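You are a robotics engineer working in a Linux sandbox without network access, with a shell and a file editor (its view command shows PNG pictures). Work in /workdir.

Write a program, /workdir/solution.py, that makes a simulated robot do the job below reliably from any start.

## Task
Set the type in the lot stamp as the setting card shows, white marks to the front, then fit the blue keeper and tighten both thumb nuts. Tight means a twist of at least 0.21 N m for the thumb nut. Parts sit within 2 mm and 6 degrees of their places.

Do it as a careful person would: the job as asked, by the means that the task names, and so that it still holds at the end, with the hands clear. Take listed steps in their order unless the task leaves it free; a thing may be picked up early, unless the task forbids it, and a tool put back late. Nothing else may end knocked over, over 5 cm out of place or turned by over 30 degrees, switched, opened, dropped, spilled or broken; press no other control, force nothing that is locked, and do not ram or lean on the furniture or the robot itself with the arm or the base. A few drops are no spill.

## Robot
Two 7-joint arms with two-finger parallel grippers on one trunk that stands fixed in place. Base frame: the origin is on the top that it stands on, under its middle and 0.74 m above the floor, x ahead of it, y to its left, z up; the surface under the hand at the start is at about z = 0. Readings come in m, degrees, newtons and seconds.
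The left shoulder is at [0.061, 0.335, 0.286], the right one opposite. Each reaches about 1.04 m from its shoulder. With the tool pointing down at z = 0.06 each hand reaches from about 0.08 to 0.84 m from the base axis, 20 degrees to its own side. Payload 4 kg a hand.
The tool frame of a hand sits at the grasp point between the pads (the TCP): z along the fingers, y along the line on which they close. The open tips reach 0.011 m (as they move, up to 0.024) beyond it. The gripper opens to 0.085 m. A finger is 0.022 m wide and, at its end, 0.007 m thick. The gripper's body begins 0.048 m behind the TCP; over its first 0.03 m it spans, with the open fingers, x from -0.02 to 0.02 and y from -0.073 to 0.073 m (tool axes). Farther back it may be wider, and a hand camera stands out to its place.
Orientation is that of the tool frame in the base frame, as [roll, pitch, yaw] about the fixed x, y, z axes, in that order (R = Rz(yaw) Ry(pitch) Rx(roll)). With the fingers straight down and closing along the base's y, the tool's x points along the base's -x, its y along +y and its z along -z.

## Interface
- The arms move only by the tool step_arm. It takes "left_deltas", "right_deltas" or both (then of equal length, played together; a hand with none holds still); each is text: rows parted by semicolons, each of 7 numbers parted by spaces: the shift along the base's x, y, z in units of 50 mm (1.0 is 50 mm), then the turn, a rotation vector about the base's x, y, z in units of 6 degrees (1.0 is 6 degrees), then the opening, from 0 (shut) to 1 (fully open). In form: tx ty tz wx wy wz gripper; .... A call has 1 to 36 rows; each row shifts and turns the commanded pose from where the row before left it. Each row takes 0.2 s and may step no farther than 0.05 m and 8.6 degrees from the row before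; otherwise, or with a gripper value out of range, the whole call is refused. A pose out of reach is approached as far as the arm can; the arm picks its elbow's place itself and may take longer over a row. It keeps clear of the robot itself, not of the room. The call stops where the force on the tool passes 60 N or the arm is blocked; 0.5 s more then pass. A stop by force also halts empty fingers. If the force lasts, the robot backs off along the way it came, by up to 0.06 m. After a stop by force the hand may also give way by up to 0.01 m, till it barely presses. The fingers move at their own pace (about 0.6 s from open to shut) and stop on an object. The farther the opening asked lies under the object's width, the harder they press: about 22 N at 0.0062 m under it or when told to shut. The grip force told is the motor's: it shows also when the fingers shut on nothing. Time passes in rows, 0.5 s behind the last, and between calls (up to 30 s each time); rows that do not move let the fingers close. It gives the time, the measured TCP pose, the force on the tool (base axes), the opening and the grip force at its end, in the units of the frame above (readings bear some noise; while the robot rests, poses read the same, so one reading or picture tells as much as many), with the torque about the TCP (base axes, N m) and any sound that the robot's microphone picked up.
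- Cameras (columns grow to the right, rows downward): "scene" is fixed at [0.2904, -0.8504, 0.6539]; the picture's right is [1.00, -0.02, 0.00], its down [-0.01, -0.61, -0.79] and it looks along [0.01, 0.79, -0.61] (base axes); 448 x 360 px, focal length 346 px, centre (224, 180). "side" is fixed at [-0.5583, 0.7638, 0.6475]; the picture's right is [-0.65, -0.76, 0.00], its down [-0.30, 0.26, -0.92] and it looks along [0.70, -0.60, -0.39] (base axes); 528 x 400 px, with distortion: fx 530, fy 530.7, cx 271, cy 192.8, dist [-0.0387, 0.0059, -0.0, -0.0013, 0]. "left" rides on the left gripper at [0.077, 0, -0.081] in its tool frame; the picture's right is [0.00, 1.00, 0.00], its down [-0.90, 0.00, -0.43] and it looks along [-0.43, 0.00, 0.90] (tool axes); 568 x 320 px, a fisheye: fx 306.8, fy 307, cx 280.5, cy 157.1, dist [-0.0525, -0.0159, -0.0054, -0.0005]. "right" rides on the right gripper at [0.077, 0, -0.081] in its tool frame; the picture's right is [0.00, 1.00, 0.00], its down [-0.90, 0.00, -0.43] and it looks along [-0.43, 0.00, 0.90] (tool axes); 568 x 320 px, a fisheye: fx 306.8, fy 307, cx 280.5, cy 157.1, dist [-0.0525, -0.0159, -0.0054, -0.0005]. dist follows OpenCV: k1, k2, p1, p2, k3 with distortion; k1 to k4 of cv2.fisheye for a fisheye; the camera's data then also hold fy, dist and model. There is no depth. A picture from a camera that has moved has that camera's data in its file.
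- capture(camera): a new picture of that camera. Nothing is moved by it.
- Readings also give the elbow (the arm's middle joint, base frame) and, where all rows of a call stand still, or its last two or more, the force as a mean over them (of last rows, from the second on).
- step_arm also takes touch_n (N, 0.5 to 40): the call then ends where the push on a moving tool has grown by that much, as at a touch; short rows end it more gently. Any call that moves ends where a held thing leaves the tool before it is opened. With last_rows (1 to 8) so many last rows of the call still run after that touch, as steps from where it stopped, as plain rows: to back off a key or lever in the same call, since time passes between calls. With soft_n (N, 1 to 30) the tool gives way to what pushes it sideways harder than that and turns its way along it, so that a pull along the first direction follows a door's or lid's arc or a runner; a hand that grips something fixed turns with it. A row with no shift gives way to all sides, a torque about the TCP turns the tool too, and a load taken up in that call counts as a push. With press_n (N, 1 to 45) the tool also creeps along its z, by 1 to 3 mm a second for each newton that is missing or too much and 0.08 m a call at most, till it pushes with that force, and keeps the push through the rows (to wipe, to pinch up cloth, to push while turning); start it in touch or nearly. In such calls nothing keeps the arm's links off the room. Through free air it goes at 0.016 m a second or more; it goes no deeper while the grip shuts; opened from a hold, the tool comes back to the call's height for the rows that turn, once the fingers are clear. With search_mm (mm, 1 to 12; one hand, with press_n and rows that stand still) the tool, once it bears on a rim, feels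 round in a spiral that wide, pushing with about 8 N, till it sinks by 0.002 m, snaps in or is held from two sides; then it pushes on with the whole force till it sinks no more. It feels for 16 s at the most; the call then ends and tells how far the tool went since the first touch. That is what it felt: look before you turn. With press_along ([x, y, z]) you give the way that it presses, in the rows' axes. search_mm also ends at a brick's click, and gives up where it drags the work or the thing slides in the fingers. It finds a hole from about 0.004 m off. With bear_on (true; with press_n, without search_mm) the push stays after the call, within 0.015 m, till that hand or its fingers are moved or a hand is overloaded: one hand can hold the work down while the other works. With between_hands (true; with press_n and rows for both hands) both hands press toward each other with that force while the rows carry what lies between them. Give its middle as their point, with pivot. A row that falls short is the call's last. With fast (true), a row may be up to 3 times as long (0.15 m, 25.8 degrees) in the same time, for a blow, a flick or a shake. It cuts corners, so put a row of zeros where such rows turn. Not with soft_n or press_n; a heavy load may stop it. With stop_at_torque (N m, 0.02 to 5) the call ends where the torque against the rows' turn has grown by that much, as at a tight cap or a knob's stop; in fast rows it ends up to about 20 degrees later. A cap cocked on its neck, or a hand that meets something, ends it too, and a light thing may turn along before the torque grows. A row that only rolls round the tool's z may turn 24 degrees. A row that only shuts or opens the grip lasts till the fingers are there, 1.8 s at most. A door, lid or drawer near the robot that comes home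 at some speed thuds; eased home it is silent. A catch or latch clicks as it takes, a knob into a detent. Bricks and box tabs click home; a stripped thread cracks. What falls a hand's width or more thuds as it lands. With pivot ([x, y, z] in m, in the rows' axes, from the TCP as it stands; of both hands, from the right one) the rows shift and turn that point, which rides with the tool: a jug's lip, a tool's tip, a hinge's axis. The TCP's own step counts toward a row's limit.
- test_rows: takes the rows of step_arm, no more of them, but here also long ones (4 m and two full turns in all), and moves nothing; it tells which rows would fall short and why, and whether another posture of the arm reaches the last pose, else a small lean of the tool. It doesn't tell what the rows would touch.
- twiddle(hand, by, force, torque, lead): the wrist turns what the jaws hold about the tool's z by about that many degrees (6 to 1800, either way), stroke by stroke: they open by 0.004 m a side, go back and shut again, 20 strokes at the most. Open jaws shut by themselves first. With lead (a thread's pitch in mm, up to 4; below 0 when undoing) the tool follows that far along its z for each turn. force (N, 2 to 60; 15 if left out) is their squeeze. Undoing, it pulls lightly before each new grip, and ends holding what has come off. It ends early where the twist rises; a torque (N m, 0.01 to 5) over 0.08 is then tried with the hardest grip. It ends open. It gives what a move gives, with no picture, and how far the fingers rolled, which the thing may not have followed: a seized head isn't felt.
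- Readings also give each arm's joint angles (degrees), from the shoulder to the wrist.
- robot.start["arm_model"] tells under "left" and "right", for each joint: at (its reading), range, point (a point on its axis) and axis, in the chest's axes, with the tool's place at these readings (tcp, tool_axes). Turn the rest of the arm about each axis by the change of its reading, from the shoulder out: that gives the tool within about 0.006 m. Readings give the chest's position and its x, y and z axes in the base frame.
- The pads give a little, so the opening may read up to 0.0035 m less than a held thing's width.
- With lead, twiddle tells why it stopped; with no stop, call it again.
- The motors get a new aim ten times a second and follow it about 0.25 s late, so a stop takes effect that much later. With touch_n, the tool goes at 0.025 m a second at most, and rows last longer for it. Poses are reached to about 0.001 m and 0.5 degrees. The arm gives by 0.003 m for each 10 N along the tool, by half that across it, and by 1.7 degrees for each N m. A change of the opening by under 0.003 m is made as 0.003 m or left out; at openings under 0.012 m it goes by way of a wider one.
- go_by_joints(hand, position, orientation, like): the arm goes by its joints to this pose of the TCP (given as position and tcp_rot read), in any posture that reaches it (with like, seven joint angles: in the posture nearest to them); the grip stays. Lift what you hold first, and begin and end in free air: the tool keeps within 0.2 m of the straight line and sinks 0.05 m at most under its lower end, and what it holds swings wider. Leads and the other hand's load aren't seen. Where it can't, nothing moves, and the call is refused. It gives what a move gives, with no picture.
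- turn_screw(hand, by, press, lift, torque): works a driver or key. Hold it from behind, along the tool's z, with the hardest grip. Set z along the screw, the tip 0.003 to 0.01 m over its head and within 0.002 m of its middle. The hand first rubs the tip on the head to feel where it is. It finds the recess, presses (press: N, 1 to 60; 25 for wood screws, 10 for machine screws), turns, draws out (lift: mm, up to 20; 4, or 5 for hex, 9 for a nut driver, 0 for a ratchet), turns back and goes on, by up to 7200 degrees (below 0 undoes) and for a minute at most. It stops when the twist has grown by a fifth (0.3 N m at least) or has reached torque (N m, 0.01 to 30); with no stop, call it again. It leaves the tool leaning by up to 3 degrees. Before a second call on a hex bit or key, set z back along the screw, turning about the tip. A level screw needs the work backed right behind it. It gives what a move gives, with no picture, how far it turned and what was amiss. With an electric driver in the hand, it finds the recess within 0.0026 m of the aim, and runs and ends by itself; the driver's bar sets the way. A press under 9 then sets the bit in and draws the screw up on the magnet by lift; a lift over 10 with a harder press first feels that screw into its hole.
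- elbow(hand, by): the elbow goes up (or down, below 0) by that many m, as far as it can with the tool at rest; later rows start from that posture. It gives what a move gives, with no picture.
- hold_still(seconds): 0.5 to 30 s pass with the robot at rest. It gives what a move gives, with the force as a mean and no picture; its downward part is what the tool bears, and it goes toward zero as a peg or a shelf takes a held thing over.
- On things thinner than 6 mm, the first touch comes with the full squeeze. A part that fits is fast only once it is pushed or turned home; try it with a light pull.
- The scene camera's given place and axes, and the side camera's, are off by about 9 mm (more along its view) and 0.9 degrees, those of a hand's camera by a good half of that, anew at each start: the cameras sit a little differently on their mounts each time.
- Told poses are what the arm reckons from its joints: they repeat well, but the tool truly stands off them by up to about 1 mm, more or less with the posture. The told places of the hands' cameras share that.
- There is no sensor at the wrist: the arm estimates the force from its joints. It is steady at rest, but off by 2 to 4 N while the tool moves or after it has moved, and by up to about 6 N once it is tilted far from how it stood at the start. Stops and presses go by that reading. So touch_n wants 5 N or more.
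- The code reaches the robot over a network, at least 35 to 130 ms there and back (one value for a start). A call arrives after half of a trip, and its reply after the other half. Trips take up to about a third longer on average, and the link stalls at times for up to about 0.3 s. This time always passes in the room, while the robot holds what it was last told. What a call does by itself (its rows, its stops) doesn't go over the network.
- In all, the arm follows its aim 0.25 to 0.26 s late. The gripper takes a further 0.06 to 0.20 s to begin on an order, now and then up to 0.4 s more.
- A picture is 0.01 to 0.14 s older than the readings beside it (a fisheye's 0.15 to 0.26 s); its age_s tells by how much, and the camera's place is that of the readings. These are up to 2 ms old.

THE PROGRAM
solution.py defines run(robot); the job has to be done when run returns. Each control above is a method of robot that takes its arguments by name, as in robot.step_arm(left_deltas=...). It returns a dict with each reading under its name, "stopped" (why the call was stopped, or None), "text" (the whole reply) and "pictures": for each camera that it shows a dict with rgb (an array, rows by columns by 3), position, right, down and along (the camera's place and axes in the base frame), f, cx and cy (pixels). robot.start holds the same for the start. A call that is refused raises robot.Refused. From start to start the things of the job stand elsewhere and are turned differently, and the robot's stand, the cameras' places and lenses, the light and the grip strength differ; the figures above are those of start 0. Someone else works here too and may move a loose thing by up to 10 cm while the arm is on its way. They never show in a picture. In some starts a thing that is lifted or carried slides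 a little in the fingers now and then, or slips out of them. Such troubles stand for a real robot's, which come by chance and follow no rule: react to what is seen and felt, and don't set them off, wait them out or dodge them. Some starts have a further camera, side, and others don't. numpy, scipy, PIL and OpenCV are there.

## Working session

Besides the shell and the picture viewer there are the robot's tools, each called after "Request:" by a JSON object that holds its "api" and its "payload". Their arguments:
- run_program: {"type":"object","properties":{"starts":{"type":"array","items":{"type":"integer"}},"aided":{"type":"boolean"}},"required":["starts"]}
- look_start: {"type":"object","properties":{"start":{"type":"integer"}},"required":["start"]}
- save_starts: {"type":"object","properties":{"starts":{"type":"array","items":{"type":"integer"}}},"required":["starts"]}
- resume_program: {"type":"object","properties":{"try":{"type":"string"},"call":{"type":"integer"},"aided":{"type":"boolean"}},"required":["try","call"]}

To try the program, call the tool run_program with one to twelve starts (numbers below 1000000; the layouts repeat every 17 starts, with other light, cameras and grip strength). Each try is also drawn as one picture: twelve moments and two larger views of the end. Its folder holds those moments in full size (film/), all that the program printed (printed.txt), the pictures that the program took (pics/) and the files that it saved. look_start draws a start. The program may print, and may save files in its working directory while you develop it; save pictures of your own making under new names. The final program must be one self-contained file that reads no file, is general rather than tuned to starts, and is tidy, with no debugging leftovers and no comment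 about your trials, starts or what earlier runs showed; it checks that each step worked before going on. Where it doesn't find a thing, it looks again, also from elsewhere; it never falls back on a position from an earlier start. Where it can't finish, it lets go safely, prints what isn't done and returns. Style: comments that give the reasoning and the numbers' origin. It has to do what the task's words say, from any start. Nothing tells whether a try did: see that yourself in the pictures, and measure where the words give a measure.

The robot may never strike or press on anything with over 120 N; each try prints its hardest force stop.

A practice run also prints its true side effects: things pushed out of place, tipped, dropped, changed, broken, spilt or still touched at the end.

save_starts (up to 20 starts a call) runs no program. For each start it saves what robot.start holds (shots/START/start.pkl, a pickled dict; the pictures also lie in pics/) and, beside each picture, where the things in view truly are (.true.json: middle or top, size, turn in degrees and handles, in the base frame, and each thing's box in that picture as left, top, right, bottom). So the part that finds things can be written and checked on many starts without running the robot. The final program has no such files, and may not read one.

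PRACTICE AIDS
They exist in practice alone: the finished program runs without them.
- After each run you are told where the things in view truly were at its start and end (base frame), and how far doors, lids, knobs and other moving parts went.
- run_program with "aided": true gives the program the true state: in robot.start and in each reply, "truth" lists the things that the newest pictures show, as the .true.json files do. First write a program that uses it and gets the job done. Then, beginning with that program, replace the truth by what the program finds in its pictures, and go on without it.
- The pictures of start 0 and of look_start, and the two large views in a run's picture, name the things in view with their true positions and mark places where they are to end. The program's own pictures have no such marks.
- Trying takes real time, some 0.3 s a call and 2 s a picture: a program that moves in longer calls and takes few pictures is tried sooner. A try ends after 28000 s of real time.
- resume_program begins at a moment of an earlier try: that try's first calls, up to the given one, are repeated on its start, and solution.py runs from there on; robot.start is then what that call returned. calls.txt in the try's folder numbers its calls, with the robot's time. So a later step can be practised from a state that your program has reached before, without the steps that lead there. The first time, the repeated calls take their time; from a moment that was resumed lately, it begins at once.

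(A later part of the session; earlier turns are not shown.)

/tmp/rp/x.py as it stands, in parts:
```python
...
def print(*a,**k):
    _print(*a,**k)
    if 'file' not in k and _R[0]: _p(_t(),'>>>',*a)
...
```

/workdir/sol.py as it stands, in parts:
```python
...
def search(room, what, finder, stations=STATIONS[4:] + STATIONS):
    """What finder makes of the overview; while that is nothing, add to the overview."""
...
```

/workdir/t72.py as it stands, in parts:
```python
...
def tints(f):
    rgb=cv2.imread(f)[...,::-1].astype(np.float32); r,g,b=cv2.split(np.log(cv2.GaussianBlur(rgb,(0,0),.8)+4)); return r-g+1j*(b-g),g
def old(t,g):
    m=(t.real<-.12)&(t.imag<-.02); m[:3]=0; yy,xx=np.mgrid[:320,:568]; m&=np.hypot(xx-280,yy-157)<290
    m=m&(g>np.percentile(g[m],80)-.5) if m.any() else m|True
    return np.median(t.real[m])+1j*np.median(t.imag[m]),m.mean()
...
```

Request:
{"api": "save_starts", "payload": {"starts": [501,502,503,504,505,506,507,508,509,510,511,512,513,514,515,516,517,518,519,520]}}

```text
shots/501: start.pkl, pics/000_scene.true.json, pics/000_right.true.json, pics/000_left.true.json, pics/000_side.true.json
shots/502: start.pkl, pics/000_scene.true.json, pics/000_right.true.json, pics/000_left.true.json, pics/000_side.true.json
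shots/503: start.pkl, pics/000_scene.true.json, pics/000_right.true.json, pics/000_left.true.json, pics/000_side.true.json
shots/504: start.pkl, pics/000_scene.true.json, pics/000_right.true.json, pics/000_left.true.json, pics/000_side.true.json
shots/505: start.pkl, pics/000_scene.true.json, pics/000_right.true.json, pics/000_left.true.json, pics/000_side.true.json
shots/506: start.pkl, pics/000_scene.true.json, pics/000_right.true.json, pics/000_left.true.json, pics/000_side.true.json
shots/507: start.pkl, pics/000_scene.true.json, pics/000_right.true.json, pics/000_left.true.json, pics/000_side.true.json
shots/508: start.pkl, pics/000_scene.true.json, pics/000_right.true.json, pics/000_left.true.json, pics/000_side.true.json
shots/509: start.pkl, pics/000_scene.true.json, pics/000_right.true.json, pics/000_left.true.json, pics/000_side.true.json
shots/510: start.pkl, pics/000_scene.true.json, pics/000_right.true.json, pics/000_left.true.json, pics/000_side.true.json
shots/511: start.pkl, pics/000_scene.true.json, pics/000_right.true.json, pics/000_left.true.json, pics/000_side.true.json
shots/512: start.pkl, pics/000_scene.true.json, pics/000_right.true.json, pics/000_left.true.json, pics/000_side.true.json
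shots/513: start.pkl, pics/000_scene.true.json, pics/000_right.true.json, pics/000_left.true.json, pics/000_side.true.json
shots/514: start.pkl, pics/000_scene.true.json, pics/000_right.true.json, pics/000_left.true.json, pics/000_side.true.json
shots/515: start.pkl, pics/000_scene.true.json, pics/000_right.true.json, pics/000_left.true.json, pics/000_side.true.json
shots/516: start.pkl, pics/000_scene.true.json, pics/000_right.true.json, pics/000_left.true.json, pics/000_side.true.json
shots/517: start.pkl, pics/000_scene.true.json, pics/000_right.true.json, pics/000_left.true.json, pics/000_side.true.json
shots/518: start.pkl, pics/000_scene.true.json, pics/000_right.true.json, pics/000_left.true.json, pics/000_side.true.json
shots/519: start.pkl, pics/000_scene.true.json, pics/000_right.true.json, pics/000_left.true.json, pics/000_side.true.json
shots/520: start.pkl, pics/000_scene.true.json, pics/000_right.true.json, pics/000_left.true.json, pics/000_side.true.json
```

Request:
{"api": "save_starts", "payload": {"starts": [900001,900002,900003,900004,900005,900006,900007,900008,900009,900010,900011,900012,900013,900014,900015,900016,900017,900018,900019,900020]}}

```text
shots/900001: start.pkl, pics/000_scene.true.json, pics/000_right.true.json, pics/000_left.true.json, pics/000_side.true.json
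shots/900002: start.pkl, pics/000_scene.true.json, pics/000_right.true.json, pics/000_left.true.json, pics/000_side.true.json
shots/900003: start.pkl, pics/000_scene.true.json, pics/000_right.true.json, pics/000_left.true.json, pics/000_side.true.json
shots/900004: start.pkl, pics/000_scene.true.json, pics/000_right.true.json, pics/000_left.true.json, pics/000_side.true.json
shots/900005: start.pkl, pics/000_scene.true.json, pics/000_right.true.json, pics/000_left.true.json, pics/000_side.true.json
shots/900006: start.pkl, pics/000_scene.true.json, pics/000_right.true.json, pics/000_left.true.json, pics/000_side.true.json
shots/900007: start.pkl, pics/000_scene.true.json, pics/000_right.true.json, pics/000_left.true.json, pics/000_side.true.json
shots/900008: start.pkl, pics/000_scene.true.json, pics/000_right.true.json, pics/000_left.true.json, pics/000_side.true.json
shots/900009: start.pkl, pics/000_scene.true.json, pics/000_right.true.json, pics/000_left.true.json, pics/000_side.true.json
shots/900010: start.pkl, pics/000_scene.true.json, pics/000_right.true.json, pics/000_left.true.json, pics/000_side.true.json
shots/900011: start.pkl, pics/000_scene.true.json, pics/000_right.true.json, pics/000_left.true.json, pics/000_side.true.json
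shots/900012: start.pkl, pics/000_scene.true.json, pics/000_right.true.json, pics/000_left.true.json, pics/000_side.true.json
shots/900013: start.pkl, pics/000_scene.true.json, pics/000_right.true.json, pics/000_left.true.json, pics/000_side.true.json
shots/900014: start.pkl, pics/000_scene.true.json, pics/000_right.true.json, pics/000_left.true.json, pics/000_side.true.json
shots/900015: start.pkl, pics/000_scene.true.json, pics/000_right.true.json, pics/000_left.true.json, pics/000_side.true.json
shots/900016: start.pkl, pics/000_scene.true.json, pics/000_right.true.json, pics/000_left.true.json, pics/000_side.true.json
shots/900017: start.pkl, pics/000_scene.true.json, pics/000_right.true.json, pics/000_left.true.json, pics/000_side.true.json
shots/900018: start.pkl, pics/000_scene.true.json, pics/000_right.true.json, pics/000_left.true.json, pics/000_side.true.json
shots/900019: start.pkl, pics/000_scene.true.json, pics/000_right.true.json, pics/000_left.true.json, pics/000_side.true.json
shots/900020: start.pkl, pics/000_scene.true.json, pics/000_right.true.json, pics/000_left.true.json, pics/000_side.true.json
```

```bash
cd /workdir; ls; cat t72.py; sed -n 1,200p src/20_vision.py
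```

```text
build.sh
cases.py
d1.txt
d2.txt
data.py
dev
drops.py
dry.py
dry2.py
dry3.py
dry4.py
dump.py
dump2.py
e.py
ed.py
faces.pkl
fc.py
final_062.py
fitchase.py
geo.py
gl
glyphs.pkl
he_left0.npy
kin.py
lay.py
lg.py
lg2.py
lg3.py
lib0.py
lint.py
m.png
m1.py
m2.png
m2.py
mkgl.py
mkset.py
mkset2.py
mock.py
pics
replay.py
runs
sets
sets2
shots
show.py
sm.sh
sol.py
sol96.py
sol_keep.py
solution.py
src
src_bak1
src_bak10
src_bak11
src_bak2
src_bak3
src_bak4
src_bak5
src_bak6
src_bak7
src_bak8
src_bak9
start0
t1.py
t10.py
t11.py
t12.py
t13.py
t14.py
t15.py
t16.py
t17.py
t18.py
t19.py
t2.py
t20.py
t21.py
t22.py
t23.py
t24.py
t25.py
t26.py
t27.py
t28.py
t29.py
t3.py
t30.py
t31.py
t32.py
t33.py
t34.py
t35.py
t36.py
t37.py
t38.py
t39.py
t4.py
t40.py
t41.py
t42.py
t43.py
t44.py
t45.py
t46.py
t47.py
t48.py
t49.py
t5.py
t50.py
t51.py
t52.py
t53.py
t54.py
t55.py
t56.py
t57.py
t58.py
t59.py
t6.py
t60.py
t61.py
t62.py
t63.py
t64.py
t65.py
t66.py
t67.py
t68.py
t69.py
t7.py
t70.py
t71.py
t72.py
t8.py
t9.py
tr.py
import cv2,glob,numpy as np,re,os
def tints(f):
    rgb=cv2.imread(f)[...,::-1].astype(np.float32); r,g,b=cv2.split(np.log(cv2.GaussianBlur(rgb,(0,0),.8)+4)); return r-g+1j*(b-g),g
def old(t,g):
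    m=(t.real<-.12)&(t.imag<-.02); m[:3]=0; yy,xx=np.mgrid[:320,:568]; m&=np.hypot(xx-280,yy-157)<290
    m=m&(g>np.percentile(g[m],80)-.5) if m.any() else m|True
    return np.median(t.real[m])+1j*np.median(t.imag[m]),m.mean()
def mode(t,g):
    k=g>np.log(50); H,x,y=np.histogram2d(t.real[k],t.imag[k],np.arange(-1,1,.01)); H=cv2.GaussianBlur(H,(0,0),2); i,j=np.unravel_index(H.argmax(),H.shape); return x[i]+.005+1j*(y[j]+.005)
if __name__=='__main__':
    for n in '000_left 563_left 569_left 573_left 577_left 586_left 590_left 595_left 605_left 000_right 652_right 656_right 660_right'.split():
        t,g=tints('runs/062_start1701/pics/%s.png'%n); print(n,np.round(old(t,g),2),np.round(mode(t,g),2))
    seen={}
    for d in sorted(glob.glob('runs/*_start*')+glob.glob('shots/*')):
        s=re.search(r'(\d+)$',d)[1]
        if os.path.exists(d+'/pics/000_left.png'): seen[s]=d
    R=[]
    for s,d in seen.items():
        for h in('left','right'):
            t,g=tints(d+'/pics/000_%s.png'%h); o,f=old(t,g); m=mode(t,g); R.append((m.real,m.imag,abs(o-m),f,s,h))
    A=np.array([r[:4] for r in R]); print(len(R),np.percentile(A,(0,1,5,50,95,99,100),axis=0).round(2))
    for r in sorted(R,key=lambda r:-r[2])[:12]: print(np.round(r[:4],2),r[4:])


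# --------------------------------------------------------------------------
# Pictures and outline fitting
# --------------------------------------------------------------------------

# Colours as log(red / green) + i log(blue / green), less the same for the bench's mat:
# that takes out both the light's strength and the camera's cast. Medians over many pictures.
GREY, WOOD, BRASS, BLUE = 0.18 + 0.14j, 0.39 - 0.09j, 0.38 - 0.52j, -0.15 + 0.32j
COLOURS = {TYPE: GREY, SPACER: BRASS, NUT: BRASS, KEEPER: BLUE}


def camera_pose(picture):
    axes = np.column_stack([picture["right"], picture["down"], picture["along"]])
    left, _, right = np.linalg.svd(axes)
    return pose(picture["position"], left @ right)


class View:
    """One picture of a hand camera, with the state of that hand."""

    def __init__(self, picture, arm, opening):
        self.rgb = np.asarray(picture["rgb"], np.float32)
        self.arm, self.opening = arm, opening
        self.told = camera_pose(picture)
        self.tool = self.told @ inverse(arm.mount)
        self.focal = np.array([picture["f"], picture.get("fy", picture["f"])])
        self.centre = np.array([picture["cx"], picture["cy"]])
        self.warp = np.r_[np.asarray(picture["dist"])[3::-1], 1.0]
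        self.clear = self.clear_pixels()
        red, green, blue = cv2.split(np.log(cv2.GaussianBlur(self.rgb, (0, 0), 0.8) + 4))
        tint = red - green + 1j * (blue - green)
        # The mat is the bright one of the green things; the wall behind it is a dark green.
        mat = (tint.real < -0.12) & (tint.imag < -0.02) & (self.clear > 0)
        mat = mat & (green > np.percentile(green[mat], 80) - 0.5) if mat.any() else self.clear > 0
        self.tint = tint - np.median(tint.real[mat]) - 1j * np.median(tint.imag[mat])
        self.light = green - np.median(green[mat])

    @property
    def camera(self):
        return self.told @ self.arm.mount_error

    @property
    def eye(self):
        return self.camera[:3, 3]

    def project(self, points, camera=None):
        """Pixels of points in the base frame, by OpenCV's fisheye model."""
        local = carry(inverse(self.camera if camera is None else camera), points)
        radius = np.hypot(local[..., 0], local[..., 1]) + 1e-12
        # Beyond 80 degrees the model's polynomial would fold back into the picture.
        angle = np.minimum(np.arctan2(radius, local[..., 2]), 1.4)
        scale = angle * np.polyval(self.warp, angle ** 2) / radius
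        return self.centre + self.focal * local[..., :2] * scale[..., None]

    def clear_pixels(self):
        """1 where the picture shows the room: not the fingers, the rim or the dark corners."""
        rows, columns = self.rgb.shape[:2]
        mask = np.zeros((rows, columns), np.float32)
        cv2.circle(mask, (round(self.centre[0]), round(self.centre[1])), 290, 1, -1)
        mask[:3], mask[-3:], mask[:, :3], mask[:, -3:] = 0, 0, 0, 0
        grow = self.arm.mount_doubt
        for low, high in finger_boxes(self.opening):
            corners = Shape([(np.array(low) - grow, np.array(high) + grow)]).corners
            pixels = self.project(carry(self.tool, corners)).round().astype(np.int32)
            cv2.fillConvexPoly(mask, cv2.convexHull(pixels), 0)
        return mask

    def shows(self, colour):
        """For each pixel, from -1 if it is not of that colour to 1 if it is; 0 if hidden."""
        ratio = self.tint / colour
        # Brass and wood lie 40 degrees of hue apart; paper, steel and type all count as grey.
        share = np.clip(1.2 * ratio.real, 0, 1) * (
            np.abs(np.angle(ratio)) < np.radians(30 if colour == GREY else 20))
        if colour == BRASS:
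            # A highlight clips its red and green, but leaves it less blue than anything white.
            share[(self.rgb[..., 1] > 210) & (self.tint.real > 0.1) & (self.tint.imag < -0.05)] = 1
        return ((2 * share - 1) * self.clear).astype(np.float32)

    def sees(self, points, others=()):
        """Which points are in the clear part of the picture and behind none of the others."""
        seen = sample(self.clear, self.project(points), cv2.INTER_NEAREST) > 0
        for other in others:
            seen &= ~other.hides(self.eye, points, 0.0008)
        return seen

    def paint(self, points, image=None):
        return sample(self.rgb if image is None else image, self.project(points))


def sample(image, pixels, method=cv2.INTER_LINEAR):
    """An image's values at an array of (column, row) pixels; 0 outside it."""
    pixels = np.asarray(pixels, np.float32)
    count = pixels.size // 2
    # OpenCV takes a map of at most 32767 rows and columns.
    table = np.zeros((count // 1024 + 1, 1024, 2), np.float32)
    table.reshape(-1, 2)[:count] = pixels.reshape(-1, 2)
    values = cv2.remap(image, table, None, method)
    values = values.reshape(-1, *image.shape[2:])[:count]
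    return values.reshape(*pixels.shape[:-1], *image.shape[2:])


class Edges:
    """The edges of a thing as found in one view, within reach pixels of where they should be."""

    def __init__(self, view, shape, frame, reach, others=()):
        points = carry(frame, shape.points)
        seen = view.sees(points, others)
        seen &= ~Thing(shape, frame).hides(view.eye, points, -0.0001)
        points, tangents = points[seen], shape.tangents[seen] @ frame[:3, :3].T
        pixels = view.project(points)
        along = view.project(points + 1e-4 * tangents) - pixels
        along /= norm(along, axis=1, keepdims=True) + 1e-12
        normal = np.column_stack([-along[:, 1], along[:, 0]])

        # The colour profile across each edge, averaged over 4 px along it against the grain.
        steps = np.arange(-reach - 1, reach + 1.01, 0.25)
        across = pixels[:, None] + steps[None, :, None] * normal[:, None]
        profile = np.mean([sample(view.rgb, across + k * along[:, None], cv2.INTER_CUBIC)
                           for k in (-1.5, -0.5, 0.5, 1.5)], 0)
        slope, steps = norm(profile[:, 4:] - profile[:, :-4], axis=2), steps[2:-2]
        peaks = np.zeros_like(slope)
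        peaks[:, 1:-1] = (slope[:, 1:-1] >= slope[:, :-2]) & (slope[:, 1:-1] > slope[:, 2:])
        # The strongest step wins, with a leaning to the nearer ones.
        merit = slope * peaks * np.exp(-0.5 * (steps / (0.8 * reach)) ** 2)
        index, best = np.arange(len(points)), np.clip(merit.argmax(1), 1, len(steps) - 2)
        before, top, after = (slope[index, best + k] for k in (-1, 0, 1))
        vertex = np.clip(0.5 * (before - after) / (before - 2 * top + after - 1e-9), -1, 1)
        offset = steps[best] + 0.25 * vertex
        found = (top > 7) & (peaks[index, best] > 0)    # grain makes steps of up to 7 levels

        self.view, self.expected = view, len(points)
        self.points, self.normal = shape.points[seen][found], normal[found]
        self.pixels = pixels[found] + offset[found, None] * self.normal

    def errors(self, frame, camera=None):
        pixels = self.view.project(carry(frame, self.points), camera)
        return ((pixels - self.pixels) * self.normal).sum(1)


def adjust(errors, values, spread, scale):
    """Robust least squares. spread is each value's prior deviation from 0 (0 keeps it fixed);
    errors much above scale pixels count as wrong matches."""
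    values, spread = np.array(values, float), np.asarray(spread, float)
    free = np.flatnonzero(spread > 0)
    for _ in range(4):
        base = errors(values)
        slopes = np.column_stack([(errors(values + 1e-6 * np.eye(len(values))[k]) - base) / 1e-6
                                  for k in free])
        weighted = slopes.T / (1 + (base / scale) ** 2)
        prior = 1 / spread[free] ** 2
        values[free] -= np.linalg.solve(weighted @ slopes + np.diag(prior),
                                        weighted @ base + prior * values[free])
    return values


def loose(x=0.0, y=0.0, z=0.0, roll=0.0, pitch=0.0, yaw=0.0):
    """How far a pose may be off, along and about three axes (metres, degrees)."""
    return np.r_[x, y, z, np.radians([roll, pitch, yaw])]


def support_of(errors, found):
    """The share of the visible edge points that lie within a pixel of an edge in the pictures."""
    return (np.abs(errors) < 1).sum() / max(sum(edges.expected for edges in found), 20)


def fit(shape, frame, views, spread, reaches=(4, 2.5, 1.5, 1.5), others=(), pivot=None):
    """Move a shape onto its edges in the views, about a pivot (a pose; its own frame if left
    out). Gives the new frame and its support."""
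    pivot = frame if pivot is None else pivot
    local, change = inverse(pivot) @ frame, np.zeros(6)
    for reach in reaches:
        found = [Edges(view, shape, pivot @ nudge(change) @ local, reach, others)
                 for view in views]

        def errors(values):
            moved = pivot @ nudge(values) @ local
            return np.concatenate([edges.errors(moved) for edges in found])

        change = adjust(errors, change, spread, reach / 4)
    return pivot @ nudge(change) @ local, support_of(errors(change), found)


def calibrate(arm, chase, views):
    """Find how the arm's camera truly sits on its mount, together with the chase's pose,
    from views of the chase from several sides. Gives that pose and the fit's support."""
    # The mount is told to about 5 mm and half a degree; twice that leaves it free.
    spread = np.r_[loose(0.010, 0.010, 0.015, 1, 1, 1), loose(0.02, 0.02, 0.0002, 0, 0, 5)]
    stages = [(CHASE_OUTLINE, 10), (CHASE_OUTLINE, 5), (CHASE, 3), (CHASE, 2), (CHASE, 1.5)]

    def errors(values):
        return np.concatenate([edges.errors(chase @ nudge(values[6:]),
                                            edges.view.told @ nudge(values)) for edges in found])

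    # From over half a pocket off the fit settles on the wrong pockets, so it gets nine starts.
    results = []
    for offset in itertools.product((0, -0.008, 0.008), (0, -0.008, 0.008), [0]):
        drift = np.mean([view.told[:3, :3] @ offset for view in views], 0) @ chase[:3, :3]
        values = np.r_[offset, 0, 0, 0, drift[:2], 0, 0, 0, 0]
        for shape, reach in stages:
```

```bash
cd /workdir; export OMP_NUM_THREADS=1 OPENBLAS_NUM_THREADS=1; python3 t72.py; grep -n "View(" -r src | head -20; grep -n "\.tint\|\.light\|\.rgb" -r src
```

```text
000_left [-0.24-0.4j  0.02+0.j ] (-0.59+0.07j)
563_left [-0.14-0.47j  0.01+0.j  ] (-0.6+0.1j)
569_left [-0.18-0.1j  0.03+0.j ] (-0.6+0.09j)
573_left [-0.18-0.09j  0.01+0.j  ] (-0.59+0.1j)
577_left [-0.19-0.05j  0.02+0.j  ] (-0.58+0.1j)
586_left [-0.19-0.09j  0.02+0.j  ] (-0.59+0.1j)
590_left [-0.18-0.1j  0.02+0.j ] (-0.6+0.1j)
595_left [-0.18-0.06j  0.02+0.j  ] (-0.58+0.1j)
605_left [-0.19-0.07j  0.02+0.j  ] (-0.6+0.1j)
000_right [-0.25-0.12j  0.37+0.j  ] (-0.25-0.12j)
652_right [-0.25-0.1j  0.49+0.j ] (-0.24-0.1j)
656_right [-0.25-0.12j  0.39+0.j  ] (-0.24-0.11j)
660_right [-0.24-0.11j  0.6 +0.j  ] (-0.24-0.1j)
334 [[-0.59 -0.23  0.    0.02]
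 [-0.33 -0.19  0.    0.17]
 [-0.29 -0.16  0.    0.24]
 [-0.23 -0.1   0.    0.39]
 [-0.01 -0.    0.23  0.49]
 [ 0.01  0.03  0.24  0.6 ]
 [ 0.03  0.07  0.58  0.63]]
[-0.59  0.07  0.58  0.02] ('1701', 'left')
[-0.08 -0.22  0.53  0.04] ('1716', 'left')
[-0.   -0.07  0.25  0.4 ] ('900019', 'right')
[-0.03 -0.01  0.24  0.34] ('57', 'left')
[-0.04 -0.04  0.24  0.17] ('220019', 'left')
[-0.05  0.04  0.23  0.2 ] ('39', 'left')
[-0.03 -0.    0.23  0.18] ('515', 'left')
[-0.02 -0.01  0.23  0.17] ('900015', 'right')
[-0.03 -0.01  0.23  0.28] ('11', 'left')
[ 0.01 -0.07  0.23  0.31] ('2010', 'right')
[ 0.01 -0.04  0.23  0.28] ('30', 'left')
[-0.03 -0.06  0.23  0.24] ('29', 'left')
src/30_arm.py:386:        return View(picture, self, self.opening)
src/20_vision.py:23:        self.rgb = np.asarray(picture["rgb"], np.float32)
src/20_vision.py:31:        red, green, blue = cv2.split(np.log(cv2.GaussianBlur(self.rgb, (0, 0), 0.8) + 4))
src/20_vision.py:36:        self.tint = tint - np.median(tint.real[mat]) - 1j * np.median(tint.imag[mat])
src/20_vision.py:37:        self.light = green - np.median(green[mat])
src/20_vision.py:58:        rows, columns = self.rgb.shape[:2]
src/20_vision.py:71:        ratio = self.tint / colour
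src/20_vision.py:77:            share[(self.rgb[..., 1] > 210) & (self.tint.real > 0.1) & (self.tint.imag < -0.05)] = 1
src/20_vision.py:88:        return sample(self.rgb if image is None else image, self.project(points))
src/20_vision.py:119:        profile = np.mean([sample(view.rgb, across + k * along[:, None], cv2.INTER_CUBIC)
src/20_vision.py:251:    mask = np.zeros_like(view.light)
src/20_vision.py:264:        grey = (ramp(np.abs(view.tint.real - view.tint.imag), 0.35, 0.2)
src/20_vision.py:265:                * ramp(view.tint.real + view.tint.imag, 0.1, 0.24))
src/20_vision.py:268:        light = cv2.morphologyEx(view.light, cv2.MORPH_OPEN,
src/20_vision.py:275:        share = np.maximum(grey * ramp(light, 0.2, -0.4), ramp(view.light, -1.0, -1.5))
src/20_vision.py:510:        mark, ground = (straighten(view, side, *size, image=view.light)
src/20_vision.py:521:    patch = straighten(view, frame @ FACE, length + 0.004, width + 0.004, image=view.light)
src/20_vision.py:548:    steel = np.clip(1 - (view.tint / BLUE).real, 0, 1) * ~brass
src/20_vision.py:565:            light.append(view.paint(points, view.light)[view.sees(points, others)])
```

```bash
cd /workdir; wc -l src/*; sed -n 1,140p src/30*.py; cat fc.py | head -40
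```

```text
    16 src/00_head.py
   345 src/10_geometry.py
   579 src/20_vision.py
   386 src/30_arm.py
    94 src/40_room.py
   359 src/50_survey.py
   278 src/60_grasp.py
   560 src/70_job.py
  2617 total


# --------------------------------------------------------------------------
# One arm: kinematics, routes and moves
# --------------------------------------------------------------------------

JOINT_MARGIN = 4.0      # degrees that a planned way keeps from every joint's end
LOW, HIGH = 0.125, 0.36  # TCP heights: a held part clears the studs; the hand clears the card
CROSSING_GAP = 0.015    # what the hand and its load keep from everything while crossing


def pointing_down(position, like):
    """The tool at position, fingers straight down and closing the same way as in like."""
    yaw = np.degrees(np.arctan2(like[1, 1], like[0, 1])) + 90
    return flat(*position[:2], yaw, position[2]) @ DOWN


class Arm:
    def __init__(self, room, name):
        self.room, self.name = room, name
        start = room.robot.start
        model = start["arm_model"][name]
        chest = pose(start["chest position"], np.array(start["chest axes"]).T)
        self.zero = np.radians(model["at"])
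        self.limits = np.radians(model["range"])
        # Near a straight wrist, joints 5 and 7 flip round and end at their stops.
        self.limits[5, 0] = np.radians(8)
        self.pivots = carry(chest, model["point"])
        self.axes = np.array(model["axis"]) @ chest[:3, :3].T
        self.axes /= norm(self.axes, axis=1, keepdims=True)
        self.rest_tool = chest @ pose(model["tcp"], np.array(model["tool_axes"]).T)
        self.foot = self.pivots[0] * (1, 1, 0)

        self.mount = inverse(self.tool) @ camera_pose(start["pictures"][name])
        self.mount_error = np.eye(4)
        self.mount_doubt = 0.008    # how far the fingers may be from their place in a picture
        self.aim = self.tool        # the commanded pose
        self.fixes = 1              # how many readings that is a mean of
        self.grip = FULL_OPENING    # the opening last asked for
        self.load = None            # the part that it holds,
        self.hold = None            # that part's frame in the tool's,
        self.load_width = None      # and the opening when it was gripped
        self.way_back = []          # from where it has stepped aside to
        self.dead_ends = []         # poses that it has tried for in vain
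        self.calibrated = False     # whether its camera's true place has been found

    def reading(self, what):
        return self.room.readings[f"{self.name}_{what}"]

    @property
    def tool(self):
        angles = Rotation.from_euler("xyz", self.reading("tcp_rot"), degrees=True)
        return pose(self.reading("position"), angles.as_matrix())

    @property
    def joints(self):
        return np.radians(self.reading("joint angles"))

    @property
    def opening(self):
        return self.reading("grip_width")

    # ---- kinematics

    def forward(self, joints):
        """The tool's pose, the Jacobian and the joints' places."""
        frame, pivots, axes = np.eye(4), [], []
        for pivot, axis, angle in zip(self.pivots, self.axes, joints - self.zero):
            pivots.append(frame[:3, :3] @ pivot + frame[:3, 3])
            axes.append(frame[:3, :3] @ axis)
            rotation = rotation_of(axis * angle)
            frame = frame @ pose(pivot - rotation @ pivot, rotation)
        tool, pivots, axes = frame @ self.rest_tool, np.array(pivots), np.array(axes)
        return tool, np.vstack([np.cross(axes, tool[:3, 3] - pivots).T, axes.T]), pivots

    def follow(self, joints, path):
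        """Joint angles along a path. The arm's controller takes the least joint motion for
        each step, and so does this; None if it loses the path."""
        trace, start = [], self.forward(joints)[0]
        for end in path:
            for goal in between(start, end, 0.05, 15):
                for _ in range(6):
                    tool, jacobian, _ = self.forward(joints)
                    error = np.concatenate(difference(tool, goal))
                    if norm(error) < 0.001:
                        break
                    joints = joints + jacobian.T @ np.linalg.solve(
                        jacobian @ jacobian.T + 1e-4 * np.eye(6), error)
                else:
                    return None
                trace.append(joints)
            start = end
        return np.array(trace)

    def margin(self, trace):
        """The least room, in degrees, that any joint has along a trace."""
        if trace is None:
            return -np.inf
        links = np.array([self.forward(joints)[2][2:6] for joints in trace[::-3]])
        # 0.06 m: the links' radius and a little.
        if min((wall.distance(links).min() for wall in self.room.walls), default=1) < 0.06:
            return -np.inf
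        # The wrist may bend either way. The elbow's stretched end leaves the arm stiff and
        # slow, so it counts half.
        trace = np.where(np.arange(7) == 5, np.abs(trace), trace)
        low, high = trace - self.limits[:, 0], self.limits[:, 1] - trace
        low[:, 3] /= 2
        return np.degrees(min(low.min(), high.min()))

    def posture(self, path):
        """Joint angles for a path's first pose from which the arm can follow the rest,
        elbow up if that will do; None if there are none."""
        wrist = carry(path[0], (0, 0, -0.31))
        shoulder = self.pivots[1]
        # The wrist's centre is 0.31 m behind the TCP; the links are 0.42 and 0.31 m long.
        for goal in path:
            if not 0.24 < norm(carry(goal, (0, 0, -0.31)) - shoulder) < 0.735:
                return None
        bearing = np.arctan2(*(wrist - shoulder)[1::-1])
        best, best_margin = None, JOINT_MARGIN
        for swivel in (0, -35, 35, -70, 70):
            seed = np.radians([0, 30, swivel, 90, 0, 60, 0.0])
            place = self.forward(seed)[2][5] - shoulder
            seed[0] = (bearing - np.arctan2(place[1], place[0])) * self.axes[0, 2]
            # Roll the hand first, so that the other joints need not help with that.
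            tool = self.forward(seed)[0]
            seed[6] = difference(tool, path[0])[1] @ self.forward(seed)[1][3:, 6]
            trace = self.follow(seed, path[:1])
            if trace is None:
                continue
            joints = (trace[-1] + np.pi) % (2 * np.pi) - np.pi
            margin = self.margin(self.follow(joints, path))
            if margin > best_margin:
                best, best_margin = joints, margin
            if best_margin > 10:
                break
        return best

    # ---- routes

import pickle,sys
from sol import *
import sol
class A: pass
C=pickle.load(open('faces.pkl','rb'))
def views(c):
    a=A(); h=c['hand']; tool=pose(c['start'][h+'_position'],Rotation.from_euler('xyz',c['start'][h+'_tcp_rot'],degrees=True).as_matrix())
    a.mount=inverse(tool)@camera_pose(c['spic']); a.mount_error=pose(c['err']); a.mount_doubt=.002
    return View(c['ref'][1],a,c['ref'][2]),[View(l[1],a,l[2]) for l in c['looks']]
```

```bash
cd /workdir; cat > t73.py <<'E'
import cv2,numpy as np
ims=[]
for d in ('runs/062_start1701','runs/062_start1716'):
    ims.append(np.hstack([cv2.imread(d+'/pics/000_%s.png'%h) for h in('left','right')]))
ims.append(np.hstack([cv2.imread('runs/062_start1701/pics/%s.png'%h) for h in('577_left','656_right')]))
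cv2.imwrite('m.png',np.vstack(ims))
E
python3 t73.py; sed -n 240,300p src/20_vision.py; sed -n 500,579p src/20_vision.py; sed -n 370,386p src/30_arm.py
```

```text
        local = np.abs(carry(inverse(bars[-1][1]), points))
        best[(local[..., 0] < 0.8 * length) & (local[..., 1] < width)] = 0
    return bars


def ramp(values, zero, one):
    return np.clip((values - zero) / (one - zero), 0, 1)


def silhouette(view, thing):
    """1 where a view shows a thing. The fisheye bends its edges, so they are taken in bits."""
    mask = np.zeros_like(view.light)
    for hull in thing.shape.hulls:
        points = carry(thing.frame, np.linspace(hull[:, None], hull[None], 5).reshape(-1, 3))
        cv2.fillConvexPoly(mask, cv2.convexHull(view.project(points).round().astype(np.int32)), 1)
    return mask


def appearance(view, shape, known):
    """For each pixel, from -1 to 1, how much it looks like a part of this shape; 0 where that
    cannot be told, as on the known things of that colour."""
    image = view.shows(COLOURS[shape])
    if shape is TYPE:
        # Red over blue is 0.5 for wood, and green is 0.17 weaker in grey than in the mat.
        grey = (ramp(np.abs(view.tint.real - view.tint.imag), 0.35, 0.2)
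                * ramp(view.tint.real + view.tint.imag, 0.1, 0.24))
        # Type is darker than paper, once its white signs are taken out. The chase's steel is
        # bright or dull with the way it is seen, so on that it is the contrast that counts.
        light = cv2.morphologyEx(view.light, cv2.MORPH_OPEN,
                                 cv2.getStructuringElement(cv2.MORPH_ELLIPSE, (9, 9)))
        span = np.ones((int(0.035 * view.focal[0] / view.eye[2]),) * 2)
        for chase in (thing for thing in known if thing.shape is CHASE):
            steel = cv2.morphologyEx(light, cv2.MORPH_CLOSE, span)
            light -= silhouette(view, chase) * (steel - 0.4)
        # Its flanks are near black, and take their hue from what is beside them.
        share = np.maximum(grey * ramp(light, 0.2, -0.4), ramp(view.light, -1.0, -1.5))
        image = ((2 * share - 1) * view.clear).astype(np.float32)
    for thing in known:
        if COLOURS.get(thing.shape) == COLOURS[shape]:
            image[(cv2.dilate(silhouette(view, thing), np.ones((3, 3))) > 0) & (image > 0)] = 0
    return image


def short_things(view, image):
    """An image without what is over 70 mm long, like the bench's edge: no small part is."""
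    half = int(0.035 * view.focal[0] / view.eye[2])
    long = np.zeros_like(image)
    for angle in np.radians(range(0, 180, 12)):
        end = np.round(half * np.array([np.cos(angle), np.sin(angle)])).astype(int)
        stick = cv2.line(np.zeros((2 * half + 1,) * 2, np.uint8), half - end, half + end, 1)
        long = np.maximum(long, cv2.dilate(cv2.erode(image, stick), stick[::-1, ::-1]))
    return image - long


def blobs(views, images, points, others):
    """At each point, how clearly the images show a patch of a small part's size there."""
    total, count = 0, 0.4
    for view, image in zip(views, images):
        scale = view.focal[0] / view.eye[2]
        fine, coarse = (cv2.GaussianBlur(image, (0, 0), size * scale) for size in (0.005, 0.014))
        trust = view.sees(points, others) * (view.eye[2] / norm(points - view.eye, axis=1)) ** 2
            means.append(unseen)
    return np.mean(means or 0)


def marking(frame, views, others):
    """Above 0 if a piece of type has its white mark where frame says, below 0 if on the other
    side, 0 if neither side shows. The face cannot tell: some signs look alike both ways."""
    evidence = 0
    for view, way in itertools.product(views, (1, -1)):
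        side = frame @ turn(Z, 90 - 90 * way) @ MARK
        mark, ground = (straighten(view, side, *size, image=view.light)
                        for size in ((0.009, 0.010), (0.013, 0.013)))
        # In log brightness a mark stands out by 0.6 to 1.8, the grain of a back by about 0.25.
        contrast = np.percentile(mark, 95) - np.percentile(ground, 10)
        evidence += way * faces(view, side, others) * np.clip(contrast - 0.55, -0.25, 0.25)
    return evidence


def face_of(view, frame, length=0.010, width=0.012):
    """The fine detail of a piece's face, short of its rim: the rest changes with the light and
    with what lies behind it."""
    patch = straighten(view, frame @ FACE, length + 0.004, width + 0.004, image=view.light)
    return (patch - cv2.GaussianBlur(patch, (0, 0), 3))[8:-8, 8:-8]


def follow_face(face, frame, view):
    """Where a piece of type is that should be at frame, by an earlier picture of its face;
    and how well that matches, up to 1."""
    for _ in range(2):
        scores = cv2.matchTemplate(face_of(view, frame, 0.030, 0.015), face, cv2.TM_CCOEFF_NORMED)
        # The type already set stands close by, so a match 10 mm away has to be better by 0.1.
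        merits = scores - np.abs(np.linspace(-0.1, 0.1, scores.shape[1]))
        row, column = np.unravel_index(merits.argmax(), scores.shape) - np.add(scores.shape, -1) / 2
        move = frame[:3, :3] @ (column, -row, 0) * PRINT_STEP
        # In a slanting view a slide downward looks like a shift towards the camera. Parts slide
        # the way their weight pulls, so a marked shift that way is taken for a slide.
        ray = (frame @ FACE)[:3, 3] + move - view.eye
        along = ray * -(move[:2] @ ray[:2]) / (ray[:2] @ ray[:2])
        frame = pose(move + along * (along[2] < -0.0009)) @ frame
    return frame, scores.max()


def find_stud(view, frame):
    """How far a stud is from where a frame under it says; None if that is over 7 mm.
    Its whole outline against the blue keeper counts, since its top may look like its side."""
    moves = lattice((0, 0), 0.007, 0.00025, [0])
    # The nut in the fingers comes right up to the stud in the picture, and must not count.
    brass = cv2.dilate(view.shows(BRASS), np.ones((3, 3))) > 0
    steel = np.clip(1 - (view.tint / BLUE).real, 0, 1) * ~brass
    cover = match(STUD_END, [frame], moves, [view], [steel.astype(np.float32)])[0]
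    # It shows as much as a square of 4 to 6 mm would, the keeper's edges under 3 mm.
    return moves[cover.argmax()] if cover.max() > 0.0033 else None


def darkness(frame, views, others):
    """How dark the flanks of a piece of type at frame are: 1 for black, 0 for the mat's
    brightness. In a picture they have under a third of that, an empty pocket over half."""
    flank = [(SHANK[0] / 2 + 0.0002, y, z) for y in (-0.005, 0, 0.005)
             for z in np.arange(0.003, 0.036, 0.004)]
    light = [np.zeros(0)]
    for view, way in itertools.product(views, (0, 180)):
        side = frame @ turn(Z, way)
        ray = view.eye - side[:3, 3]
        if ray @ side[:3, 0] > 0.25 * norm(ray):
            points = carry(side, flank)
            light.append(view.paint(points, view.light)[view.sees(points, others)])
    light = np.concatenate(light)
    return 1 - np.exp(np.median(light)) if len(light) > 5 else 1


def likeness(part, frame, views, others=()):
    """How clearly the views show the part at frame, up to 1: standing type by its sign, the
    rest by colour."""
    if part.shape is TYPE and lean(frame) < 25 and not part.tumbled:
        return min(resemblance(part.glyph, frame, views), darkness(frame, views, others))
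    points = carry(frame, part.shape.core)
    shares = np.concatenate([
        view.paint(points, appearance(view, part.shape, ()))[view.sees(points, others)]
        for view in views])
    return np.maximum(shares, 0).sum() / max(len(shares), 1)
        if stopped or strict and (norm(move) > 0.004 or norm(spin) > 0.04):
            raise Trouble(f"the {self.name} arm did not arrive: {stopped or 'it fell short'}")

    def feel(self, path, force, stride=0.002):
        """Through the poses of path till the push has grown by force; tells whether it did.
        The stop comes 0.25 s late, which at 2 mm a row adds another 8 N."""
        return self.play(self.line(path, stride, 2), touch_n=force) is not None

        self.grip = opening
        self.play([np.zeros(6)] * 3)

    def look(self):
        """A picture at rest: the fisheye's are up to 0.26 s old."""
        self.room.ask("hold_still", seconds=0.6)
        picture = self.room.ask("capture", camera=self.name)["pictures"][self.name]
        return View(picture, self, self.opening)
```

View /workdir/m.png

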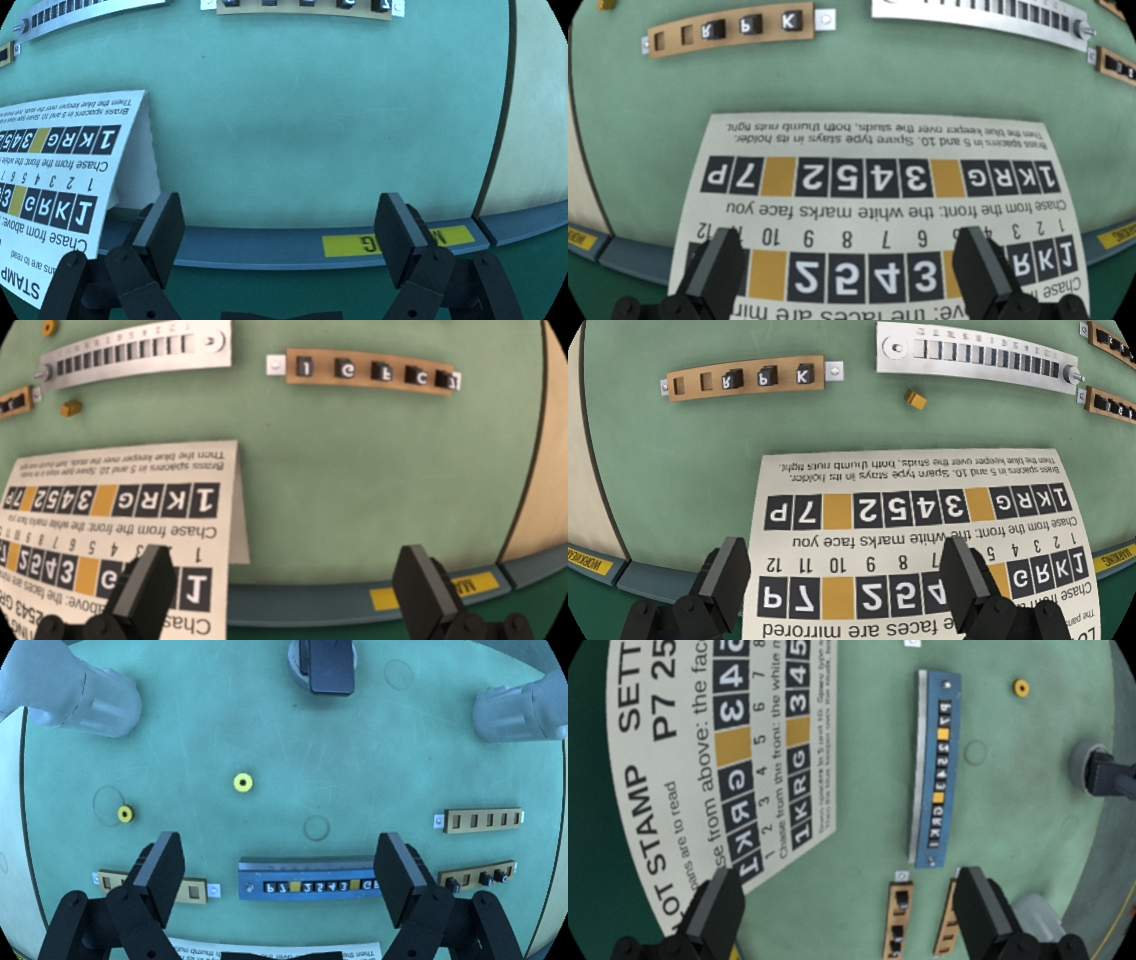

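```bash
cd /workdir; export OMP_NUM_THREADS=1 OPENBLAS_NUM_THREADS=1; cat > t74.py <<'E'
import cv2,glob,numpy as np,re,os
from t72 import tints,old
def new(t,g):
    bright=t[g>np.percentile(g,70)-.6]
    greenness=-bright.real-bright.imag
    mat=bright[np.abs(greenness-np.percentile(greenness,85))<.05]
    return np.median(mat.real)+1j*np.median(mat.imag)
def view(t,g,ref):
    m=(np.abs(t-ref)<.1); 
    m=m&(g>np.percentile(g[m],80)-.5)
    return np.median(t.real[m])+1j*np.median(t.imag[m]),m.mean(),np.median(g[m])
if __name__=='__main__':
    seen={}
    for d in sorted(glob.glob('runs/*_start*')+glob.glob('shots/*')):
        s=re.search(r'(\d+)$',d)[1]
        if os.path.exists(d+'/pics/000_left.png'): seen[s]=d
    R=[]
    for s,d in seen.items():
        for h in('left','right'):
            t,g=tints(d+'/pics/000_%s.png'%h); o,f=old(t,g); m=new(t,g); v,fr,b=view(t,g,m)
            im=cv2.imread(d+'/pics/000_%s.png'%h); gr=cv2.cvtColor(im,cv2.COLOR_BGR2GRAY).astype(np.float32)
            sharp=np.percentile(np.hypot(cv2.Sobel(gr,-1,1,0),cv2.Sobel(gr,-1,0,1)),99.7)/8/np.exp(b)
            noise=np.median(np.abs(gr-cv2.GaussianBlur(gr,(0,0),1.5))[np.abs(t-v)<.1])
            R.append((v.real,v.imag,abs(o-m),abs(o-v),fr,np.exp(b),sharp,noise,(im.max(2)>=254).mean(),s,h))
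    A=np.array([r[:9] for r in R]); np.set_printoptions(suppress=True,linewidth=150); print(len(R)); print(np.percentile(A,(0,1,5,50,95,99,100),axis=0).round(3))
    for k,sg in ((2,-1),(0,1),(0,-1),(1,1),(1,-1),(4,1),(5,1),(5,-1),(6,1),(7,-1),(8,-1)):
        print('col',k,sg)
        for r in sorted(R,key=lambda r:sg*r[k])[:4]: print('  ',np.round(r[:9],3),r[9:])
E
python3 t74.py
```

```text
334
[[ -0.599  -0.231   0.      0.      0.175  82.533   0.288   0.469   0.   ]
 [ -0.337  -0.195   0.      0.      0.199 101.168   0.315   0.494   0.   ]
 [ -0.298  -0.171   0.      0.      0.275 110.7     0.353   0.527   0.   ]
 [ -0.242  -0.112   0.001   0.      0.402 135.2     0.474   0.836   0.   ]
 [ -0.182  -0.049   0.005   0.002   0.514 165.414   0.602   1.523   0.021]
 [ -0.144  -0.025   0.011   0.013   0.61  176.392   0.63    1.622   0.043]
 [ -0.087   0.069   0.587   0.587   0.632 183.189   0.663   1.695   0.078]]
col 2 -1
   [ -0.599   0.069   0.587   0.587   0.451 160.474   0.466   0.782   0.039] ('1701', 'left')
   [ -0.087  -0.221   0.524   0.527   0.465 147.327   0.375   0.531   0.016] ('1716', 'left')
   [ -0.304  -0.025   0.015   0.018   0.468 110.552   0.499   0.57    0.   ] ('2005', 'left')
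   [ -0.249  -0.015   0.012   0.015   0.363 154.244   0.464   1.279   0.036] ('520', 'right')
col 0 1
   [ -0.599   0.069   0.587   0.587   0.451 160.474   0.466   0.782   0.039] ('1701', 'left')
   [ -0.383  -0.03    0.001   0.003   0.394 119.103   0.499   0.543   0.005] ('390131', 'right')
   [ -0.343  -0.101   0.001   0.      0.439 133.227   0.542   0.586   0.007] ('360109', 'right')
   [ -0.338  -0.041   0.001   0.001   0.453 166.631   0.502   0.579   0.024] ('32', 'left')
col 0 -1
   [ -0.087  -0.221   0.524   0.527   0.465 147.327   0.375   0.531   0.016] ('1716', 'left')
   [ -0.122  -0.21    0.008   0.009   0.421 148.345   0.453   1.208   0.005] ('2009', 'left')
   [ -0.13   -0.231   0.003   0.005   0.467 132.249   0.492   1.525   0.007] ('1706', 'left')
   [ -0.138  -0.192   0.001   0.005   0.441 140.308   0.523   1.444   0.   ] ('300073', 'right')
col 1 1
   [ -0.13   -0.231   0.003   0.005   0.467 132.249   0.492   1.525   0.007] ('1706', 'left')
   [ -0.087  -0.221   0.524   0.527   0.465 147.327   0.375   0.531   0.016] ('1716', 'left')
   [ -0.122  -0.21    0.008   0.009   0.421 148.345   0.453   1.208   0.005] ('2009', 'left')
   [ -0.231  -0.196   0.003   0.      0.449 102.374   0.555   1.303   0.   ] ('370121', 'right')
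col 1 -1
   [ -0.599   0.069   0.587   0.587   0.451 160.474   0.466   0.782   0.039] ('1701', 'left')
   [ -0.249  -0.015   0.012   0.015   0.363 154.244   0.464   1.279   0.036] ('520', 'right')
   [ -0.285  -0.022   0.006   0.009   0.344 156.329   0.395   1.683   0.035] ('2016', 'right')
   [ -0.304  -0.025   0.015   0.018   0.468 110.552   0.499   0.57    0.   ] ('2005', 'left')
col 4 1
   [ -0.258  -0.145   0.002   0.      0.175 120.261   0.376   1.439   0.   ] ('220019', 'left')
   [ -0.242  -0.114   0.002   0.      0.186 121.335   0.505   0.983   0.   ] ('515', 'left')
   [ -0.247  -0.09    0.002   0.001   0.192 119.464   0.597   1.627   0.   ] ('900015', 'right')
   [ -0.17   -0.106   0.001   0.001   0.198 151.643   0.604   0.852   0.   ] ('35', 'right')
col 5 1
   [-0.226 -0.17   0.007  0.001  0.449 82.533  0.477  1.269  0.   ] ('2004', 'right')
   [-0.278 -0.047  0.002  0.001  0.435 86.605  0.435  1.175  0.   ] ('900005', 'left')
   [-0.29  -0.082  0.002  0.     0.397 96.902  0.516  1.177  0.   ] ('12', 'left')
   [ -0.202  -0.151   0.001   0.      0.292 100.84    0.532   0.949   0.   ] ('30', 'left')
col 5 -1
   [ -0.252  -0.074   0.001   0.      0.348 183.189   0.333   0.952   0.033] ('330097', 'right')
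   [ -0.159  -0.168   0.      0.001   0.446 177.898   0.356   1.278   0.073] ('519', 'right')
   [ -0.199  -0.129   0.      0.      0.267 177.03    0.33    0.823   0.   ] ('96', 'left')
   [ -0.16   -0.188   0.      0.001   0.371 176.53    0.468   0.552   0.078] ('33', 'right')
col 6 1
   [ -0.262  -0.041   0.001   0.003   0.513 137.215   0.288   0.597   0.   ] ('78', 'left')
   [ -0.265  -0.142   0.005   0.      0.432 139.83    0.297   0.87    0.   ] ('79', 'right')
   [ -0.194  -0.102   0.003   0.      0.621 163.131   0.307   0.782   0.   ] ('61', 'left')
   [ -0.248  -0.169   0.003   0.      0.346 131.716   0.311   0.531   0.   ] ('1711', 'right')
col 7 -1
   [ -0.202  -0.131   0.005   0.      0.329 165.579   0.407   1.695   0.028] ('163', 'right')
   [ -0.285  -0.022   0.006   0.009   0.344 156.329   0.395   1.683   0.035] ('2016', 'right')
   [ -0.211  -0.084   0.007   0.001   0.349 135.246   0.455   1.641   0.   ] ('210011', 'right')
   [ -0.247  -0.09    0.002   0.001   0.192 119.464   0.597   1.627   0.   ] ('900015', 'right')
col 8 -1
   [ -0.16   -0.188   0.      0.001   0.371 176.53    0.468   0.552   0.078] ('33', 'right')
   [ -0.159  -0.168   0.      0.001   0.446 177.898   0.356   1.278   0.073] ('519', 'right')
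   [ -0.244  -0.123   0.001   0.      0.473 176.112   0.352   0.624   0.06 ] ('505', 'left')
   [ -0.218  -0.113   0.001   0.001   0.392 171.613   0.498   0.611   0.045] ('0', 'left')
```

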